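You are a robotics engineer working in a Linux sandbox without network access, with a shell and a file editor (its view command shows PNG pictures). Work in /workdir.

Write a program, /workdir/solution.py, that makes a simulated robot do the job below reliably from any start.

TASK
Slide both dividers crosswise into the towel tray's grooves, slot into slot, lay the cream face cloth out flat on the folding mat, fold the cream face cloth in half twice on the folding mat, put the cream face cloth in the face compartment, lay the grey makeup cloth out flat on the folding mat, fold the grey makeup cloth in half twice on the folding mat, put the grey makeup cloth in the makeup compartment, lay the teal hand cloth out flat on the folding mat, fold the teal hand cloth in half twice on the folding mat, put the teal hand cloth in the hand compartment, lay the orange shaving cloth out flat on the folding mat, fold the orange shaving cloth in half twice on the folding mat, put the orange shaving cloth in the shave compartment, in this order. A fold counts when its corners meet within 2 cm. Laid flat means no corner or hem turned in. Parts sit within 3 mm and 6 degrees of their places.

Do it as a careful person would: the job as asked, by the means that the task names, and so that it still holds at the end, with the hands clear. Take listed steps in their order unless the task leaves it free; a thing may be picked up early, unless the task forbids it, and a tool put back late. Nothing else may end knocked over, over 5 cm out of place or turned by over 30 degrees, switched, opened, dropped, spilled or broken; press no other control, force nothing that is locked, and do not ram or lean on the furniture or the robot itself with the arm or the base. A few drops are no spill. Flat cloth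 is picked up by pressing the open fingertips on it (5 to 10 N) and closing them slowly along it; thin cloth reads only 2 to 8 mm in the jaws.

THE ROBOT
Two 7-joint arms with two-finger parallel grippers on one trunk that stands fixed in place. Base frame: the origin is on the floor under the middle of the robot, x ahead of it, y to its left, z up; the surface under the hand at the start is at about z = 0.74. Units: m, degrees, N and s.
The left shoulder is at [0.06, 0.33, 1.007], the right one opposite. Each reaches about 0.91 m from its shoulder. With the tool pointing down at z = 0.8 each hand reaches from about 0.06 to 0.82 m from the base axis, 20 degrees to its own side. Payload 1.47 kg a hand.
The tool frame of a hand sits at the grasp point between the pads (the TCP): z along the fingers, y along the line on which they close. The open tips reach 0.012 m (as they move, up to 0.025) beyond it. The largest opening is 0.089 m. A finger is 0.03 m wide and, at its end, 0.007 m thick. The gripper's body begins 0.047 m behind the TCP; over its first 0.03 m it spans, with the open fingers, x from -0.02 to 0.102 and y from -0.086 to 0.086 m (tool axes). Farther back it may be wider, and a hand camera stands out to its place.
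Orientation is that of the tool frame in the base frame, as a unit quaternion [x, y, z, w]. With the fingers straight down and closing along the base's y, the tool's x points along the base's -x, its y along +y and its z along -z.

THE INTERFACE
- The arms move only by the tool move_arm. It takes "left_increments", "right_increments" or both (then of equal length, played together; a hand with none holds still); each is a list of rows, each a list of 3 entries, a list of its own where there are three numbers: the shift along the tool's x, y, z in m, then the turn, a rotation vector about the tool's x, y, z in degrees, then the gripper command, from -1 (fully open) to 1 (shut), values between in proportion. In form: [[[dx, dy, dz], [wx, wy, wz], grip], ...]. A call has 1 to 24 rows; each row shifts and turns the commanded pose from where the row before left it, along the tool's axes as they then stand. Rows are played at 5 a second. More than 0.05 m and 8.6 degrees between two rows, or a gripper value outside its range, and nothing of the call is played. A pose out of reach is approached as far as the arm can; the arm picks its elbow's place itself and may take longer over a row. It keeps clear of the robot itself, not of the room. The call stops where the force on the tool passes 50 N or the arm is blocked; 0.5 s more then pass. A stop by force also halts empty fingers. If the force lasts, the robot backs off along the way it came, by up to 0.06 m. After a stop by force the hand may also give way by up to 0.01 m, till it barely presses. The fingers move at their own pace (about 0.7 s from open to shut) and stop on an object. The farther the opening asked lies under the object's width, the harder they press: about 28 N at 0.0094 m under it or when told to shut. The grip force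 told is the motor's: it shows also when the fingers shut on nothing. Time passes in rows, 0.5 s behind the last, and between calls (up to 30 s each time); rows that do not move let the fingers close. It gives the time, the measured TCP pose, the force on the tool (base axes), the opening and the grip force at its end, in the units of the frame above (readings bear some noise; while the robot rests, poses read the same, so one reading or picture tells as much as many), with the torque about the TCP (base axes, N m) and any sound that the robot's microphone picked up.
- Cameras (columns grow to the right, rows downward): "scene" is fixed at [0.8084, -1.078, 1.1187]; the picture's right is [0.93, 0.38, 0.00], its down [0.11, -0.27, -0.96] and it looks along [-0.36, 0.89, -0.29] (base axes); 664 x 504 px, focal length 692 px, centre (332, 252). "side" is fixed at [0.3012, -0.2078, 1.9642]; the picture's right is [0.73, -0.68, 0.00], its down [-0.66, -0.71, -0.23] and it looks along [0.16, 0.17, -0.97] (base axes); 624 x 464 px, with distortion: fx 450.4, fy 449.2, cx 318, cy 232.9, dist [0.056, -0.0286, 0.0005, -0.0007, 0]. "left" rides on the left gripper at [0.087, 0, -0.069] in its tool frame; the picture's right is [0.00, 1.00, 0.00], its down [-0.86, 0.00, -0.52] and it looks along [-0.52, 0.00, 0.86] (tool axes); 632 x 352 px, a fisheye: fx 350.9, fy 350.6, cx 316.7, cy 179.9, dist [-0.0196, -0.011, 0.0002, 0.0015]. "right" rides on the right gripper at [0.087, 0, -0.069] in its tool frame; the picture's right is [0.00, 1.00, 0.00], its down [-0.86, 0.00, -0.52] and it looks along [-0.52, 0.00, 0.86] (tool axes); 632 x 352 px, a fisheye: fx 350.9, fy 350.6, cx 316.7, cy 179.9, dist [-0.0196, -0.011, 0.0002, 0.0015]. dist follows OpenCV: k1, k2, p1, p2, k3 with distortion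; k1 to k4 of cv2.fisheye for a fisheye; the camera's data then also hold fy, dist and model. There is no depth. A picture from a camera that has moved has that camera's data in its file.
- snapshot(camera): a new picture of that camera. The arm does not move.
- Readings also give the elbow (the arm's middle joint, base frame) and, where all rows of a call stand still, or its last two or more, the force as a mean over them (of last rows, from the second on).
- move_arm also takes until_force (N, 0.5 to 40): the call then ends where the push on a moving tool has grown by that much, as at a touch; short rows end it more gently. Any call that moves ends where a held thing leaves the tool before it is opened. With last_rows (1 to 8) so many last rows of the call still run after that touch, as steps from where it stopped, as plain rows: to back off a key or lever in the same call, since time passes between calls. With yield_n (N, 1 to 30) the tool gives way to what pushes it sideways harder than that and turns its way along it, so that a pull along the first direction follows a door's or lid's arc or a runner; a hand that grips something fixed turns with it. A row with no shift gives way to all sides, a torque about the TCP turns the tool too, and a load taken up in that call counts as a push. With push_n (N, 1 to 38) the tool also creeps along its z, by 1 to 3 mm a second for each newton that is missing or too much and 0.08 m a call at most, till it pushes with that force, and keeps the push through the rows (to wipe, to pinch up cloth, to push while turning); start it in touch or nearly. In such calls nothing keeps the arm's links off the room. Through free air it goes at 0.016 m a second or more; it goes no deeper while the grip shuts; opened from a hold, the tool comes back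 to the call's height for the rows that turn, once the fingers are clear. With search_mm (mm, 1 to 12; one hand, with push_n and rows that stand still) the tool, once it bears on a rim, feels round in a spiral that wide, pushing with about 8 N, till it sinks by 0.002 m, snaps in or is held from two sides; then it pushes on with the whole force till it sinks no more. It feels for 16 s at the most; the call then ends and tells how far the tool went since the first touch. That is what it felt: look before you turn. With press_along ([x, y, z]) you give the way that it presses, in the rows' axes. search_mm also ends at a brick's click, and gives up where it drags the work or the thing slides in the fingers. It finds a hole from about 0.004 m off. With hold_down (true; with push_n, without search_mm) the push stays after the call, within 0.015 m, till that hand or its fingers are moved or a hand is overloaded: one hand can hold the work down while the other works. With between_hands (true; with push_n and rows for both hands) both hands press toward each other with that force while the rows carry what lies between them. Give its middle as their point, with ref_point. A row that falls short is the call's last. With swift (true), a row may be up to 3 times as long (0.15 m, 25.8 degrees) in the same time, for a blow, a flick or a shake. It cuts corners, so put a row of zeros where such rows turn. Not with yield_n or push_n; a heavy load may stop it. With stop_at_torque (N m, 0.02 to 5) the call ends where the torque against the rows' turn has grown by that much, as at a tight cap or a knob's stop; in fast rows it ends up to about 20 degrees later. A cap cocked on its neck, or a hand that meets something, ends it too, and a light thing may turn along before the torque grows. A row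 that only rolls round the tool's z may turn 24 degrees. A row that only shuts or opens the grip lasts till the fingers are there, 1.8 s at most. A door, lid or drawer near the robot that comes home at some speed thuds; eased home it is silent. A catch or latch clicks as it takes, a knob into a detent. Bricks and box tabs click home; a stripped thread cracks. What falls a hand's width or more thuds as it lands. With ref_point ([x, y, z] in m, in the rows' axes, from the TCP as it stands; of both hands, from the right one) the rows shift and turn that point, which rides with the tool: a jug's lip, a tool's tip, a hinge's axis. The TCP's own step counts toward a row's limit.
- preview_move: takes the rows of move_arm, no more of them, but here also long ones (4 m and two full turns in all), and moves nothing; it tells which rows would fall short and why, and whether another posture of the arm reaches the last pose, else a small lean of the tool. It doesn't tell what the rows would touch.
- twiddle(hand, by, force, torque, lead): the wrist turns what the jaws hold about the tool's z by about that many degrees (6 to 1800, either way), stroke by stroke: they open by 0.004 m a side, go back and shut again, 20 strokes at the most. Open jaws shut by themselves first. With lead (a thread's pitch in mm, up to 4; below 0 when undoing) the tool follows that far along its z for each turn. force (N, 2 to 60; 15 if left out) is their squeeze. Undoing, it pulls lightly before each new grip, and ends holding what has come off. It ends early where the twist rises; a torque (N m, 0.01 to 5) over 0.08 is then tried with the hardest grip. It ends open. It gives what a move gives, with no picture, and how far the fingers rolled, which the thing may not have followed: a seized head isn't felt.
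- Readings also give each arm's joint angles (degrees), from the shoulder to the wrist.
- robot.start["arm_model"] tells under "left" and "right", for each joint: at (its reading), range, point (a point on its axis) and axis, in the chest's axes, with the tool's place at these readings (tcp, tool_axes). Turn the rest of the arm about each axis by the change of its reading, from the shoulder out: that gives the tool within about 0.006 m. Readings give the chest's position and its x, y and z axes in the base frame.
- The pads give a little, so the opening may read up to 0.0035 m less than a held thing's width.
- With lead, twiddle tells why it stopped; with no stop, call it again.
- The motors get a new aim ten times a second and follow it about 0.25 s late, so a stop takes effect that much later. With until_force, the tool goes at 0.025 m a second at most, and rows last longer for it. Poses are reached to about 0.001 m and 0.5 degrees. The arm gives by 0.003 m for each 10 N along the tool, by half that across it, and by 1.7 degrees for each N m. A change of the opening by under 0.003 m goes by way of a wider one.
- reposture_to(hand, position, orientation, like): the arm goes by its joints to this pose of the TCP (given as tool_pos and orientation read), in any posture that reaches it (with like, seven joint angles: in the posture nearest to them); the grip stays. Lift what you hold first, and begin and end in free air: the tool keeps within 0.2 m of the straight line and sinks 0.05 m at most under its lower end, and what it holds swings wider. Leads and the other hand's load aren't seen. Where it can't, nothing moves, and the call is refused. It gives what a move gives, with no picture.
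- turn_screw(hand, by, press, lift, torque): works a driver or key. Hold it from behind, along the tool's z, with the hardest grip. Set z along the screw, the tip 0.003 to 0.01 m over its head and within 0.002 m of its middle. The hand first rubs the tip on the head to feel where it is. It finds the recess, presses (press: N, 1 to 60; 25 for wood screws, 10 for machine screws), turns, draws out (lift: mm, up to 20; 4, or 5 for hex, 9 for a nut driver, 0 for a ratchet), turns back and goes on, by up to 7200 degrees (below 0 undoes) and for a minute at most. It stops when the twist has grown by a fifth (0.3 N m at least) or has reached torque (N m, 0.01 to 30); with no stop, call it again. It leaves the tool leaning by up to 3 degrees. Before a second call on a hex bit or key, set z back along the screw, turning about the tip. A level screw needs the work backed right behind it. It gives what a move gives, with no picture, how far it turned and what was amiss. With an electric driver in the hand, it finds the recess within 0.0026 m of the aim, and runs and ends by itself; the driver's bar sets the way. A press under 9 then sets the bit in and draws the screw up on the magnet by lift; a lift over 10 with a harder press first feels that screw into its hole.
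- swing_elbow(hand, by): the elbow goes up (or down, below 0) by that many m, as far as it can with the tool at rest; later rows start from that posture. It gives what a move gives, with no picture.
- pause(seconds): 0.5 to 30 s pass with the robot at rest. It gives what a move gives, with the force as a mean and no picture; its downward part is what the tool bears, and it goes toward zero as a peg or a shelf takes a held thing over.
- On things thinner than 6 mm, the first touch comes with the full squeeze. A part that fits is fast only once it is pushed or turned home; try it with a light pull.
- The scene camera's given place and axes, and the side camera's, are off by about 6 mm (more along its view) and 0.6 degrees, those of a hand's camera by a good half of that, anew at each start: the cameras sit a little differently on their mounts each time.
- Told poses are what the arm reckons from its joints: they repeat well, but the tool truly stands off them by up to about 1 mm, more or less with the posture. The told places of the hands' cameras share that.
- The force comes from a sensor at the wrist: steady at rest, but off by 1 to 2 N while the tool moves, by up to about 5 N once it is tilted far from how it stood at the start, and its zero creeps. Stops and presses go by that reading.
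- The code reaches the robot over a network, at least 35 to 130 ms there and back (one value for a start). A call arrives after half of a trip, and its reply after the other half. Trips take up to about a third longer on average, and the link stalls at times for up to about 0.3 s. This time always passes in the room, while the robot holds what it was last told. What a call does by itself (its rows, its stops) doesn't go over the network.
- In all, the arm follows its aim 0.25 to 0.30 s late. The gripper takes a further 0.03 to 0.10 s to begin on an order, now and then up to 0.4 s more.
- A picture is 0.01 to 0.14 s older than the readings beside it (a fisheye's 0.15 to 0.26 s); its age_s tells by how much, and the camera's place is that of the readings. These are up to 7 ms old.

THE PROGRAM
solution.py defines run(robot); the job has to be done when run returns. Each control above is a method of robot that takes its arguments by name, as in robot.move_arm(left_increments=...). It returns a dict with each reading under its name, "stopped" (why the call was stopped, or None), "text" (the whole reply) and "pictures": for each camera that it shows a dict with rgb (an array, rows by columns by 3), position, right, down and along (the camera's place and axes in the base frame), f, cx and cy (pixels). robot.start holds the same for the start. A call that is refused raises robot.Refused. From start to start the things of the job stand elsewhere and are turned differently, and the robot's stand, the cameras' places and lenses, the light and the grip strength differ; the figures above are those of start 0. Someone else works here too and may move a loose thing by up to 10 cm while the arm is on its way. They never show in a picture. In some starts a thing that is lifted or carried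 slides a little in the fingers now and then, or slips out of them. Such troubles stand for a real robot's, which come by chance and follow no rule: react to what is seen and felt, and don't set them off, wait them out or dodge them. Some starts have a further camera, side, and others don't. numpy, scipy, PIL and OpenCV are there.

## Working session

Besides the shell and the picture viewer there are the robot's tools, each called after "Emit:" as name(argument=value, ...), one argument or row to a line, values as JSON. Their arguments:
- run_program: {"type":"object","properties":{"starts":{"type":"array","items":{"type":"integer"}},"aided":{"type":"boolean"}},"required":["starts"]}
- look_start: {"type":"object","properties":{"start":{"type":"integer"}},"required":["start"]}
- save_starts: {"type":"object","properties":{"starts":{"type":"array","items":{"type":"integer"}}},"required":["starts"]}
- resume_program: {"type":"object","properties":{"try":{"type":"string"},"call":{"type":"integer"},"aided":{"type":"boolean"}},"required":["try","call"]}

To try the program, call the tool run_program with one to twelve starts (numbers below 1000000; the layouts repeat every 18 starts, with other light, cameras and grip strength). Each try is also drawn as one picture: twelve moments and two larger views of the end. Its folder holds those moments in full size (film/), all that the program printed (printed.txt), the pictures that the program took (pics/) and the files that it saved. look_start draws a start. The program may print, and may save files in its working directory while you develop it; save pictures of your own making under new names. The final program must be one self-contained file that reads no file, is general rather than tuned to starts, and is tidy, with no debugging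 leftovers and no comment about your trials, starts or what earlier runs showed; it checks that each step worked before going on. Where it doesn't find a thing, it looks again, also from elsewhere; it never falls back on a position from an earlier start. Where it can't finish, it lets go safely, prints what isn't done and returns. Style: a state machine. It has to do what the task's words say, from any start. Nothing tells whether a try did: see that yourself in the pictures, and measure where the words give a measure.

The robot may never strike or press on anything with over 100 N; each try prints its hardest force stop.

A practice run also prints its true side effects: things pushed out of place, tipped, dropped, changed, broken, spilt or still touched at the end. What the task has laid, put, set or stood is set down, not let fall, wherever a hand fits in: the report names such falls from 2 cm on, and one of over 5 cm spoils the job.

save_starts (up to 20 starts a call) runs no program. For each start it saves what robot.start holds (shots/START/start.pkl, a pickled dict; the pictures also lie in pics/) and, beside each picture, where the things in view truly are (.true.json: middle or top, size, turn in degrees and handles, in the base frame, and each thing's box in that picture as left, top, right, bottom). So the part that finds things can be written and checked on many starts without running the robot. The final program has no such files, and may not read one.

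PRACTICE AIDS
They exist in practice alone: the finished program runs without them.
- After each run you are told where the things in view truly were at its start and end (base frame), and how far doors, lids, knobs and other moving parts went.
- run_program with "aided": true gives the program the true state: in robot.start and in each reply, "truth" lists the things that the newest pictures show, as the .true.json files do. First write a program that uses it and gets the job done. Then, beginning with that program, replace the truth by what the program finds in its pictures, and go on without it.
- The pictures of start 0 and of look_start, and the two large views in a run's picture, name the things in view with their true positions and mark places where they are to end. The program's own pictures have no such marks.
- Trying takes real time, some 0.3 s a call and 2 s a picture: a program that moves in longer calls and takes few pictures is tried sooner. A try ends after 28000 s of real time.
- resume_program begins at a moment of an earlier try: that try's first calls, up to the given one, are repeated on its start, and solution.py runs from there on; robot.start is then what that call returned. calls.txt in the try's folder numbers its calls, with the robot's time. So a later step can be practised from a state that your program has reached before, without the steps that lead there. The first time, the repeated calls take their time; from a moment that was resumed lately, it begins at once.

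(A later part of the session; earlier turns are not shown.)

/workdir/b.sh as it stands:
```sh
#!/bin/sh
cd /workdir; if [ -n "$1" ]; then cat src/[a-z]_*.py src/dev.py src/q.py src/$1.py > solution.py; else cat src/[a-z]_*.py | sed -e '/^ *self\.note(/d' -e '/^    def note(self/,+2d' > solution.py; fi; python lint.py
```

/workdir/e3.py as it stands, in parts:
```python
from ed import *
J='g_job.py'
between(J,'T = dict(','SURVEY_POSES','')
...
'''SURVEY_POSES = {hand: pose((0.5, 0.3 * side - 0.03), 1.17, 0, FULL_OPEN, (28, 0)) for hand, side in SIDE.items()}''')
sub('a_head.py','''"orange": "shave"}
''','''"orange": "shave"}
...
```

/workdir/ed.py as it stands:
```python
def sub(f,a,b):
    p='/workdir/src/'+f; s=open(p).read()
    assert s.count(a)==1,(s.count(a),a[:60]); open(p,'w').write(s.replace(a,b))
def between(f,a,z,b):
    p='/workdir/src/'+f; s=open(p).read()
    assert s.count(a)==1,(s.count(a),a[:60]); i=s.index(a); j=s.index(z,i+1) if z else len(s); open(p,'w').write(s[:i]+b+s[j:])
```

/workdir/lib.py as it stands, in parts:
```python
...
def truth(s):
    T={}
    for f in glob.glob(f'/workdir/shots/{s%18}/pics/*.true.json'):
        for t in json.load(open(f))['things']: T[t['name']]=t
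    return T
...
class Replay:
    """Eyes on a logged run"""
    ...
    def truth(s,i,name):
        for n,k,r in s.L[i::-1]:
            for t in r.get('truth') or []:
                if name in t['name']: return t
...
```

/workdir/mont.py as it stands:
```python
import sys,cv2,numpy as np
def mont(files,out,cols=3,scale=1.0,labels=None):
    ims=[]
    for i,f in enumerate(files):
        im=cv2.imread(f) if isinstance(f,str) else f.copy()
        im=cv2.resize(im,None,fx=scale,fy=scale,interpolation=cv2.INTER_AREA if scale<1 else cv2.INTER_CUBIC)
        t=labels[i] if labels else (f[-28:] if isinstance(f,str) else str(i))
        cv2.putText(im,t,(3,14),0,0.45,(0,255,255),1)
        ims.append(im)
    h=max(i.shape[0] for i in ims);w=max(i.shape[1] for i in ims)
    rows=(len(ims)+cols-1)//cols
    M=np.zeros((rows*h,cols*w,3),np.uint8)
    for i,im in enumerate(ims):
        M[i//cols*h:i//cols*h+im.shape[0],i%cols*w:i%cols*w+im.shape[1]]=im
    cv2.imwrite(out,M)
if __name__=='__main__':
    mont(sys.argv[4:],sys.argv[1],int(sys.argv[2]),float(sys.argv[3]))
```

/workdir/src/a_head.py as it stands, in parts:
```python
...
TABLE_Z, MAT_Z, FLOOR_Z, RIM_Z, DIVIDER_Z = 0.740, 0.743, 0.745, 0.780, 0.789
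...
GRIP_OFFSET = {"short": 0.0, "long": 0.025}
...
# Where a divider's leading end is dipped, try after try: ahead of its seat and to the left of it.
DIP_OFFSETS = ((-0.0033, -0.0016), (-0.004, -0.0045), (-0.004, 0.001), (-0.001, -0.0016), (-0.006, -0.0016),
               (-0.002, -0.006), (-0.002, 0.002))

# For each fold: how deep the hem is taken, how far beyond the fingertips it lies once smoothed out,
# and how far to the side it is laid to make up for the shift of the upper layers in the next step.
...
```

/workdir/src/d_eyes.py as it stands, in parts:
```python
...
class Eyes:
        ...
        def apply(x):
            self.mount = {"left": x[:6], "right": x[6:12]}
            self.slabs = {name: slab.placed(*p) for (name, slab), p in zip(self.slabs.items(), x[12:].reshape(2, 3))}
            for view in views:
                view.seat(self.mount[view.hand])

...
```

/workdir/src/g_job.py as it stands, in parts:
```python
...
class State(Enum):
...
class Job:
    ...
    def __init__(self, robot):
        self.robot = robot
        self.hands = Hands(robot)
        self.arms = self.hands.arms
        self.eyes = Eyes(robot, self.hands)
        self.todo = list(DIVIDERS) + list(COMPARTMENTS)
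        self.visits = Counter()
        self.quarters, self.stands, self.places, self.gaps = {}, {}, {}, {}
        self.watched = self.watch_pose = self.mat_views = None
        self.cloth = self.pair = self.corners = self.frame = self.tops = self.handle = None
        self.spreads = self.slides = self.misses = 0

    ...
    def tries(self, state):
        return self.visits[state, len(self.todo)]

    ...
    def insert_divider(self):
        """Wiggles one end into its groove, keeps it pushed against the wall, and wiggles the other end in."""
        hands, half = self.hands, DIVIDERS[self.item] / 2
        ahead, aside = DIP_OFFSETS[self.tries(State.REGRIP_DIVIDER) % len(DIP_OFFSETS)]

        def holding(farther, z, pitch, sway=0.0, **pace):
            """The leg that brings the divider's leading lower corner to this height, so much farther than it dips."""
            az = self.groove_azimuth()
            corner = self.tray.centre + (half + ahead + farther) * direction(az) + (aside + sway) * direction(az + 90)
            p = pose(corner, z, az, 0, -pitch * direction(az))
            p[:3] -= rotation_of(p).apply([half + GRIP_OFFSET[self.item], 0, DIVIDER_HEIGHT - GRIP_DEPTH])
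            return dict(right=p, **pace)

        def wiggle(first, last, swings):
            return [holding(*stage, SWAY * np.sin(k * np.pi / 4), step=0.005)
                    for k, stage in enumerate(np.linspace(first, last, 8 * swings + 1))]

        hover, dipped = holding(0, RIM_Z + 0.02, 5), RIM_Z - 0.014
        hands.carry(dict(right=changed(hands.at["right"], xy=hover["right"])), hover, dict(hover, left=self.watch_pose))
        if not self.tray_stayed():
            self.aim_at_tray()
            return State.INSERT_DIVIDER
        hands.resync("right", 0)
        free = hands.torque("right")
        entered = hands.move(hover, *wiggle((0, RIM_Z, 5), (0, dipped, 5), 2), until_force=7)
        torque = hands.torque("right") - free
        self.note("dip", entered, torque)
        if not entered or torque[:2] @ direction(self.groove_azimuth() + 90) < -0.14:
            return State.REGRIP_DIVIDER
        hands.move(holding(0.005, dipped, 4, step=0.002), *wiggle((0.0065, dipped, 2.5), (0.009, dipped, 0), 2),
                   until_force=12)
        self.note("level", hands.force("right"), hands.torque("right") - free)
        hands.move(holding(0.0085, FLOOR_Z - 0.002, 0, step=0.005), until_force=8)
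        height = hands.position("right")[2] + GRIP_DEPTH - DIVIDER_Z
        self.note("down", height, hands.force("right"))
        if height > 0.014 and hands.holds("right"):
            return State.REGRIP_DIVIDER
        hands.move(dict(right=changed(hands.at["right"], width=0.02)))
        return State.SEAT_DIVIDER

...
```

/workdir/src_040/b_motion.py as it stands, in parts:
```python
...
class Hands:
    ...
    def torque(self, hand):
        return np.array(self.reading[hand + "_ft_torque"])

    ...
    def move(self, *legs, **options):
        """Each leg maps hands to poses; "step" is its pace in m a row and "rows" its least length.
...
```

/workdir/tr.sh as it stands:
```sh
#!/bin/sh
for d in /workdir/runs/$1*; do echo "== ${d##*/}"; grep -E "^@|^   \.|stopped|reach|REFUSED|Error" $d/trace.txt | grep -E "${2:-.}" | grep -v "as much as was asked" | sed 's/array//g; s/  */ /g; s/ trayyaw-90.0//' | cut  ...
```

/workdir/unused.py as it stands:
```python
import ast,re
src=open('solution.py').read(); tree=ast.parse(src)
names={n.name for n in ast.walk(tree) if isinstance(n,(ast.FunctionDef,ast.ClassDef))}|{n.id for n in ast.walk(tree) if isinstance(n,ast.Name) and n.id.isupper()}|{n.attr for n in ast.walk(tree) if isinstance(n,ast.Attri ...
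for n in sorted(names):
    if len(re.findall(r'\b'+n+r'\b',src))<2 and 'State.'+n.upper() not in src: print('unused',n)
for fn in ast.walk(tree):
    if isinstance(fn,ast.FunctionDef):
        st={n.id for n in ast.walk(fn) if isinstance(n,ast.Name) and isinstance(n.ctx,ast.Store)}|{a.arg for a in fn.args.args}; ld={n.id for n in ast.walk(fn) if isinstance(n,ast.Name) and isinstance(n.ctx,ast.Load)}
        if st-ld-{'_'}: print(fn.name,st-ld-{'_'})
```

Emit:
resume_program(
  try="045_start3181",
  call=199,
  aided=true,
)

```text
start 3181: the program ran to its end; ended at 797 s after 172 calls; force stops 0; side effects: none; picture: runs/047_start3181/film.png
truly, at the start (base frame, m): short tray divider middle [0.695, -0.37, 0.766], turned -90.0 degrees; long tray divider middle [0.735, -0.37, 0.766], turned -90.0 degrees; cream face cloth middle [0.366, 0.338, 0.759], its own corners [[0.294, 0.284, 0.743], [0.393, 0.267, 0.744], [0.458, 0.285, 0.743], [0.33, 0.457, 0.748]], 37% lying open; folding mat top [0.415, 0.05, 0.743], turned -90.0 degrees; face compartment top [0.389, -0.255, 0.745], turned -90.0 degrees; grey makeup cloth middle [0.714, 0.391, 0.76], its own corners [[0.777, 0.313, 0.743], [0.752, 0.406, 0.742], [0.741, 0.488, 0.745], [0.603, 0.328, 0.748]], 36% lying open; makeup compartment top [0.389, -0.426, 0.745], turned -90.0 degrees; teal hand cloth middle [0.672, 0.163, 0.758], its own corners [[0.676, 0.252, 0.749], [0.727, 0.16, 0.743], [0.54, 0.115, 0.746], [0.752, 0.082, 0.745]], 37% lying open; hand compartment top [0.57, -0.255, 0.745], turned -90.0 degrees; orange shaving cloth middle [0.646, -0.061, 0.759], its own corners [[0.585, 0.019, 0.743], [0.601, -0.076, 0.743], [0.6, -0.151, 0.745], [0.772, -0.018, 0.749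]], 39% lying open; shave compartment top [0.57, -0.426, 0.745], turned -90.0 degrees; bamboo towel tray middle [0.48, -0.34, 0.76], turned -90.0 degrees
truly, at the end (base frame, m): short tray divider middle [0.493, -0.359, 0.767], turned -90.0 degrees; long tray divider middle [0.494, -0.359, 0.767], turned 0.0 degrees; cream face cloth middle [0.366, 0.338, 0.759], its own corners [[0.294, 0.284, 0.743], [0.393, 0.267, 0.744], [0.458, 0.285, 0.743], [0.33, 0.457, 0.748]], 37% lying open; folding mat top [0.415, 0.05, 0.743], turned -90.0 degrees; face compartment top [0.402, -0.273, 0.745], turned -90.0 degrees; grey makeup cloth middle [0.714, 0.391, 0.76], its own corners [[0.777, 0.313, 0.743], [0.752, 0.406, 0.742], [0.741, 0.488, 0.745], [0.603, 0.328, 0.748]], 36% lying open; makeup compartment top [0.402, -0.444, 0.745], turned -90.0 degrees; teal hand cloth middle [0.672, 0.163, 0.758], its own corners [[0.676, 0.252, 0.749], [0.727, 0.16, 0.743], [0.54, 0.115, 0.746], [0.752, 0.082, 0.745]], 37% lying open; hand compartment top [0.583, -0.273, 0.745], turned -90.0 degrees; orange shaving cloth middle [0.646, -0.061, 0.759], its own corners [[0.585, 0.019, 0.743], [0.601, -0.076, 0.743], [0.6, -0.151, 0.745], [0.772, -0.018, 0.749]], 39% lying open; shave compartment top [0.583, -0.444, 0.745], turned -90.0 degrees; bamboo towel tray middle [0.493, -0.359, 0.76], turned -90.0 degrees
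wall 473 began 05:35:53
```

```bash
cd /workdir && ./tr.sh 047 . 170
```

```text
== 047_start3181
@0 t=442 long RECOVER -> TAKE_DIVIDER [-23.5 2.5 34.5] yaw-89.0 tilt0
@16 t=459 long TAKE_DIVIDER -> REGRIP_DIVIDER [-22.5 2.5 75.5] yaw-89.0 tilt0
@21 t=472 long REGRIP_DIVIDER -> TAKE_DIVIDER [-46.5 438.5 -2.5] yaw-90.0 tilt0
@34 t=493 long TAKE_DIVIDER -> INSERT_DIVIDER [-45.5 438.5 73.5] yaw-89.0 tilt0
 . dip True [ 0.06 -0.05 0.15] | [ 1.5 -3.5 34.5] yaw1.0 tilt5
 . level [-0.6 0.6 -0.9] [ 0.05 -0.06 0.09] | [ 0.5 -3.5 26.5] yaw1.0 tilt3
 . down 0.0294 [-0.7 1. -0.6] | [ 0.5 -2.5 25.5] yaw0.0 tilt3
@40 t=510 long INSERT_DIVIDER -> REGRIP_DIVIDER [ 0.5 -2.5 25.5] yaw0.0 tilt3
@46 t=527 long REGRIP_DIVIDER -> TAKE_DIVIDER [-47.5 437.5 -2.5] yaw-90.0 tilt0
@56 t=543 long TAKE_DIVIDER -> INSERT_DIVIDER [-45.5 437.5 74.5] yaw-90.0 tilt0
 . dip True [-0.09 0.06 -0.27] | [-0.5 1.5 36.5] yaw0.0 tilt2
 . level [-1. -0.2 -0.4] [-0.04 0. -0.11] | [ 1.5 1.5 32.5] yaw0.0 tilt1
 . down 0.0324 [-0.4 -0.8 -0.6] | [ 1.5 0.5 30.5] yaw0.0 tilt2
@62 t=559 long INSERT_DIVIDER -> REGRIP_DIVIDER [ 1.5 0.5 30.5] yaw0.0 tilt2
@68 t=576 long REGRIP_DIVIDER -> TAKE_DIVIDER [-47.5 439.5 -2.5] yaw-90.0 tilt0
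@78 t=594 long TAKE_DIVIDER -> INSERT_DIVIDER [-46.5 439.5 73.5] yaw-89.0 tilt0
 . dip True [-0.03 -0.41 -0.04] | [ 6.5 -0.5 36.5] yaw0.0 tilt1
@82 t=608 long INSERT_DIVIDER -> REGRIP_DIVIDER [ 6.5 -0.5 36.5] yaw0.0 tilt1
#85 move t=616.5 w=7 r=24 R[0.4502,-0.0293,0.8706] F[-2.9,2.8,-0.5] w0.0 g21.1 stopped in row 22 (right hand): the held thing left the tool; the commanded pose is now th 
@85 t=616 long REGRIP_DIVIDER -> RECOVER [-29.5 103.5 25.5] yaw-90.0 tilt8
@85 t=616 long RECOVER -> TAKE_DIVIDER [-29.5 103.5 25.5] yaw-90.0 tilt8
@99 t=637 long TAKE_DIVIDER -> REGRIP_DIVIDER [-28.5 103.5 78.5] yaw-90.0 tilt8
@103 t=648 long REGRIP_DIVIDER -> TAKE_DIVIDER [-48.5 421.5 -2.5] yaw-90.0 tilt0
@113 t=664 long TAKE_DIVIDER -> INSERT_DIVIDER [-46.5 421.5 73.5] yaw-89.0 tilt0
 . dip False [ 0.09 -0.19 0.14] | [ 0.5 -6.5 37.5] yaw0.0 tilt1
@117 t=678 long INSERT_DIVIDER -> REGRIP_DIVIDER [ 0.5 -6.5 37.5] yaw0.0 tilt1
@123 t=695 long REGRIP_DIVIDER -> TAKE_DIVIDER [-45.5 436.5 -2.5] yaw-90.0 tilt0
@139 t=719 long TAKE_DIVIDER -> INSERT_DIVIDER [-44.5 436.5 74.5] yaw-90.0 tilt0
 . dip False [-0.03 -0.21 -0.09] | [ 0.5 4.5 36.5] yaw0.0 tilt0
@143 t=731 long INSERT_DIVIDER -> REGRIP_DIVIDER [ 0.5 4.5 36.5] yaw0.0 tilt0
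@149 t=747 long REGRIP_DIVIDER -> TAKE_DIVIDER [-47.5 438.5 -2.5] yaw-90.0 tilt0
@159 t=764 long TAKE_DIVIDER -> INSERT_DIVIDER [-45.5 437.5 74.5] yaw-89.0 tilt0
 . dip True [-0.07 0.02 -0.09] | [ 1.5 -0.5 33.5] yaw0.0 tilt5
 . level [-0.7 -0.2 -0.7] [-0.02 -0.01 -0.08] | [ 1.5 -0.5 22.5] yaw0.0 tilt2
 . down 0.0101 [ 0.1 -0.2 -0.9] | [ 1.5 -0.5 6.5] yaw0.0 tilt0
@166 t=783 long INSERT_DIVIDER -> SEAT_DIVIDER [ 1.5 -0.5 -0.5] yaw0.0 tilt0
 . seat [0.001 0.0007] | [ 1.5 -0.5 -0.5] yaw0.0 tilt0
 . sits [0.2892 0.2089] [1 0] | [ 1.5 -0.5 -0.5] yaw0.0 tilt0
@172 t=797 long SEAT_DIVIDER -> NEXT_ITEM [ 1.5 -0.5 -0.5] yaw0.0 tilt0
```

```bash
cd /workdir
cat > t51.py <<'E'
from lib import *
import re,os
A={}
for d in sorted(glob.glob('runs/04[134567]*'))+sorted(glob.glob('runs/03[89]*')):
    tr=open(d+'/trace.txt').read(); R=Replay(d[5:])
    for i,nm in re.findall(r'@(\d+) t=\d+ (\w+) TAKE_DIVIDER -> INSERT',tr):
        r=R.L[int(i)][2]; t=R.truth(int(i),nm); o=Rotation.from_quat(r['right_orientation']).inv().apply(np.array(t['centre'])-r['right_tool_pos'])
        mat=t['centre'][0]<R.E.slabs['tray'].centre[0]+.1 if R.E.slabs else True
        A.setdefault((nm,mat),{}).setdefault(d[-4:],[]).append((o[0]-GRIP_OFFSET[nm])*1e3)
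for k,v in A.items():
    m=[np.mean(x) for x in v.values()]; print(k,len(m),np.mean(m).round(1),np.std(m).round(1), {s:round(float(np.mean(x)),1) for s,x in v.items()} if k[1] else '')
E
python t51.py
```

```text
('short', np.False_) 30 0.4 1.3 
('long', np.False_) 30 -0.1 1.0 
('short', np.True_) 4 1.1 1.3 {'3169': -0.7, '3180': 2.9, '3141': 1.4, '3174': 1.0}
('long', np.True_) 7 0.8 1.2 {'3173': -0.9, '3176': -0.1, '3180': 2.9, '3181': 0.8, '3140': 0.3, '3143': 2.2, '3145': 0.4}
```

```bash
cd /workdir && python - <<'E'
from ed import *
between('a_head.py','DIP_OFFSETS = ','# For each fold:','''DIP_OFFSETS = ((-0.0035, -0.0016), (-0.0045, -0.0036), (-0.0045, 0.0), (-0.0028, -0.0016), (-0.005, -0.005),
               (-0.006, -0.0016), (-0.003, 0.0018))

''')
sub('g_job.py','self.visits = Counter()','self.visits, self.dips = Counter(), Counter()')
sub('g_job.py','DIP_OFFSETS[self.tries(State.REGRIP_DIVIDER) % len','DIP_OFFSETS[self.dips[self.item] % len')
sub('g_job.py','''        free = hands.torque("right")
''','''        self.dips[self.item] += 1
        free = hands.torque("right")
''')
sub('g_job.py','''        hands.move(holding(0.005, dipped, 4, step=0.002), *wiggle((0.0065, dipped, 2.5), (0.009, dipped, 0), 2),
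                   until_force=12)
''','''        for push in (0.009, 0.006, 0.003):  # less far where the tray can't give way
            if hands.move(holding(push - 0.004, dipped, 4, step=0.002),
                          *wiggle((push - 0.0025, dipped, 2.5), (push, dipped, 0), 2), until_force=12):
                break
''')
E
./b.sh x4; ./tx.sh 047_start3181 38 40 220
```

```text
built ok 1699 lines
#38 move t=506.6 r=22 until_force=7 R[0.4694,-0.3627,0.8315] F[0.3,0.7,-0.6] w0.0051 
 . dip True [ 0.06 -0.05 0.15] | [ 1.5 -3.5 34.5] yaw1.0 tilt5 trayyaw-90.0
#39 move t=508.6 r=21 until_force=12 R[0.4692,-0.3621,0.8229] F[-0.6,0.6,-0.9] w0.0051 stopped in row 7 (right hand): the force on the tool changed by as much as was asked; the 
 . level [-0.6 0.6 -0.9] [ 0.05 -0.06 0.09] | [ 0.5 -3.5 26.5] yaw1.0 tilt3 trayyaw-90.0
#40 move t=509.6 r=7 until_force=8 R[0.469,-0.3613,0.822] F[-0.7,1.0,-0.6] w0.0051 stopped in row 2 (right hand): the force on the tool changed by as much as was asked; the 
 . down 0.0294 [-0.7 1. -0.6] | [ 0.5 -2.5 25.5] yaw0.0 tilt3 trayyaw-90.0
@40 t=510 long INSERT_DIVIDER -> REGRIP_DIVIDER [ 0.5 -2.5 25.5] yaw0.0 tilt3 trayyaw-90.0
```

```bash
cd /workdir && python - <<'E'
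from ed import *
sub('g_job.py','hands.move(holding(0.0085, FLOOR_Z','hands.move(holding(push - 0.0005, FLOOR_Z')
E
./b.sh x4
```

```text
built ok 1699 lines
```

Emit:
resume_program(
  try="045_start3181",
  call=199,
  aided=true,
)

```text
start 3181: the program ran to its end; ended at 592 s after 78 calls; force stops 0; side effects: none; picture: runs/048_start3181/film.png
truly, at the start (base frame, m): short tray divider middle [0.695, -0.37, 0.766], turned -90.0 degrees; long tray divider middle [0.735, -0.37, 0.766], turned -90.0 degrees; cream face cloth middle [0.366, 0.338, 0.759], its own corners [[0.294, 0.284, 0.743], [0.393, 0.267, 0.744], [0.458, 0.285, 0.743], [0.33, 0.457, 0.748]], 37% lying open; folding mat top [0.415, 0.05, 0.743], turned -90.0 degrees; face compartment top [0.389, -0.255, 0.745], turned -90.0 degrees; grey makeup cloth middle [0.714, 0.391, 0.76], its own corners [[0.777, 0.313, 0.743], [0.752, 0.406, 0.742], [0.741, 0.488, 0.745], [0.603, 0.328, 0.748]], 36% lying open; makeup compartment top [0.389, -0.426, 0.745], turned -90.0 degrees; teal hand cloth middle [0.672, 0.163, 0.758], its own corners [[0.676, 0.252, 0.749], [0.727, 0.16, 0.743], [0.54, 0.115, 0.746], [0.752, 0.082, 0.745]], 37% lying open; hand compartment top [0.57, -0.255, 0.745], turned -90.0 degrees; orange shaving cloth middle [0.646, -0.061, 0.759], its own corners [[0.585, 0.019, 0.743], [0.601, -0.076, 0.743], [0.6, -0.151, 0.745], [0.772, -0.018, 0.749]], 39% lying open; shave compartment top [0.57, -0.426, 0.745], turned -90.0 degrees; bamboo towel tray middle [0.48, -0.34, 0.76], turned -90.0 degrees
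truly, at the end (base frame, m): short tray divider middle [0.493, -0.359, 0.767], turned -90.0 degrees; long tray divider middle [0.494, -0.359, 0.767], turned 0.0 degrees; cream face cloth middle [0.366, 0.338, 0.759], its own corners [[0.294, 0.284, 0.743], [0.393, 0.267, 0.744], [0.458, 0.285, 0.743], [0.33, 0.457, 0.748]], 37% lying open; folding mat top [0.415, 0.05, 0.743], turned -90.0 degrees; face compartment top [0.402, -0.274, 0.745], turned -90.0 degrees; grey makeup cloth middle [0.714, 0.391, 0.76], its own corners [[0.777, 0.313, 0.743], [0.752, 0.406, 0.742], [0.741, 0.488, 0.745], [0.603, 0.328, 0.748]], 36% lying open; makeup compartment top [0.402, -0.445, 0.745], turned -90.0 degrees; teal hand cloth middle [0.672, 0.163, 0.758], its own corners [[0.676, 0.252, 0.749], [0.727, 0.16, 0.743], [0.54, 0.115, 0.746], [0.752, 0.082, 0.745]], 37% lying open; hand compartment top [0.583, -0.274, 0.745], turned -90.0 degrees; orange shaving cloth middle [0.646, -0.061, 0.759], its own corners [[0.585, 0.019, 0.743], [0.601, -0.076, 0.743], [0.6, -0.151, 0.745], [0.772, -0.018, 0.749]], 39% lying open; shave compartment top [0.583, -0.445, 0.745], turned -90.0 degrees; bamboo towel tray middle [0.493, -0.359, 0.76], turned -90.0 degrees
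wall 160 began 05:45:49
```

```bash
cd /workdir && ./tr.sh 048 . 170; grep "until_force=12" runs/048*/trace.txt | cut -c1-130
```

```text
== 048_start3181
@0 t=443 long RECOVER -> REGRIP_DIVIDER [ 2.5 6.5 68.5] yaw0.0 tilt5
@5 t=456 long REGRIP_DIVIDER -> TAKE_DIVIDER [-49.5 438.5 -2.5] yaw-90.0 tilt0
@18 t=476 long TAKE_DIVIDER -> REGRIP_DIVIDER [-47.5 438.5 74.5] yaw-90.0 tilt0
@22 t=484 long REGRIP_DIVIDER -> TAKE_DIVIDER [-46.5 438.5 -2.5] yaw-90.0 tilt0
@35 t=505 long TAKE_DIVIDER -> INSERT_DIVIDER [-45.5 438.5 74.5] yaw-90.0 tilt1
#36 move t=507.2 w=2 l=24 r=24 L[0.4342,0.473,1.0413] F[-1.6,1.4,-1.2] w0.089 g0.0 R[0.4648,-0.2767,0.8678] F[0.1,-2.5,-0.6] w0.0 g21.2 stopped in row 11 (right hand): th
@36 t=507 long INSERT_DIVIDER -> RECOVER [-35.5 246.5 24.5] yaw-89.0 tilt9
@36 t=507 long RECOVER -> TAKE_DIVIDER [-35.5 246.5 24.5] yaw-89.0 tilt9
@50 t=526 long TAKE_DIVIDER -> REGRIP_DIVIDER [-34.5 246.5 76.5] yaw-89.0 tilt9
@54 t=535 long REGRIP_DIVIDER -> TAKE_DIVIDER [-48.5 458.5 -2.5] yaw-90.0 tilt0
@64 t=552 long TAKE_DIVIDER -> INSERT_DIVIDER [-46.5 457.5 74.5] yaw-90.0 tilt0
 . dip True [-0.08 -0.05 -0.05] | [ 0.5 -0.5 33.5] yaw0.0 tilt5
 . level [-7. 0.2 0.7] [0. 0.08 0.01] | [ 1.5 0.5 18.5] yaw0.0 tilt0
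 . down 0.0032 [-3.3 -0.5 0.6] | [1.5 0.5 0.5] yaw0.0 tilt0
@72 t=577 long INSERT_DIVIDER -> SEAT_DIVIDER [ 1.5 0.5 -0.5] yaw0.0 tilt0
 . seat [0.001 0.0012] | [ 1.5 0.5 -0.5] yaw0.0 tilt0
 . sits [0.2878 0.2228] [1 1] | [ 1.5 0.5 -0.5] yaw0.0 tilt0
@78 t=592 long SEAT_DIVIDER -> NEXT_ITEM [ 1.5 0.5 -0.5] yaw0.0 tilt0
#69 move t=569.1 w=5 r=21 until_force=12 R[0.469,-0.36,0.8196] F[-1.1,0.3,-0.3] w0.0048 g24.4 stopped in row 13 (right hand): the 
#70 move t=574.3 w=8 r=23 until_force=12 R[0.4677,-0.3597,0.8142] F[-7.0,0.2,0.7] w0.0048 g24.9  
```

```bash
cd /workdir
./b.sh && python unused.py; cp solution.py final_049.py; grep -n "note(" solution.py | head; awk 'length>125' solution.py | wc -l; ls runs/042_start4002; head -c 600 runs/042_start4002/printed.txt
```

```text
built ok 1592 lines
0
calls.txt
film
film.png
pics
printed.txt
solution.py
Done: the dividers sit and the four cloths are stowed.
```

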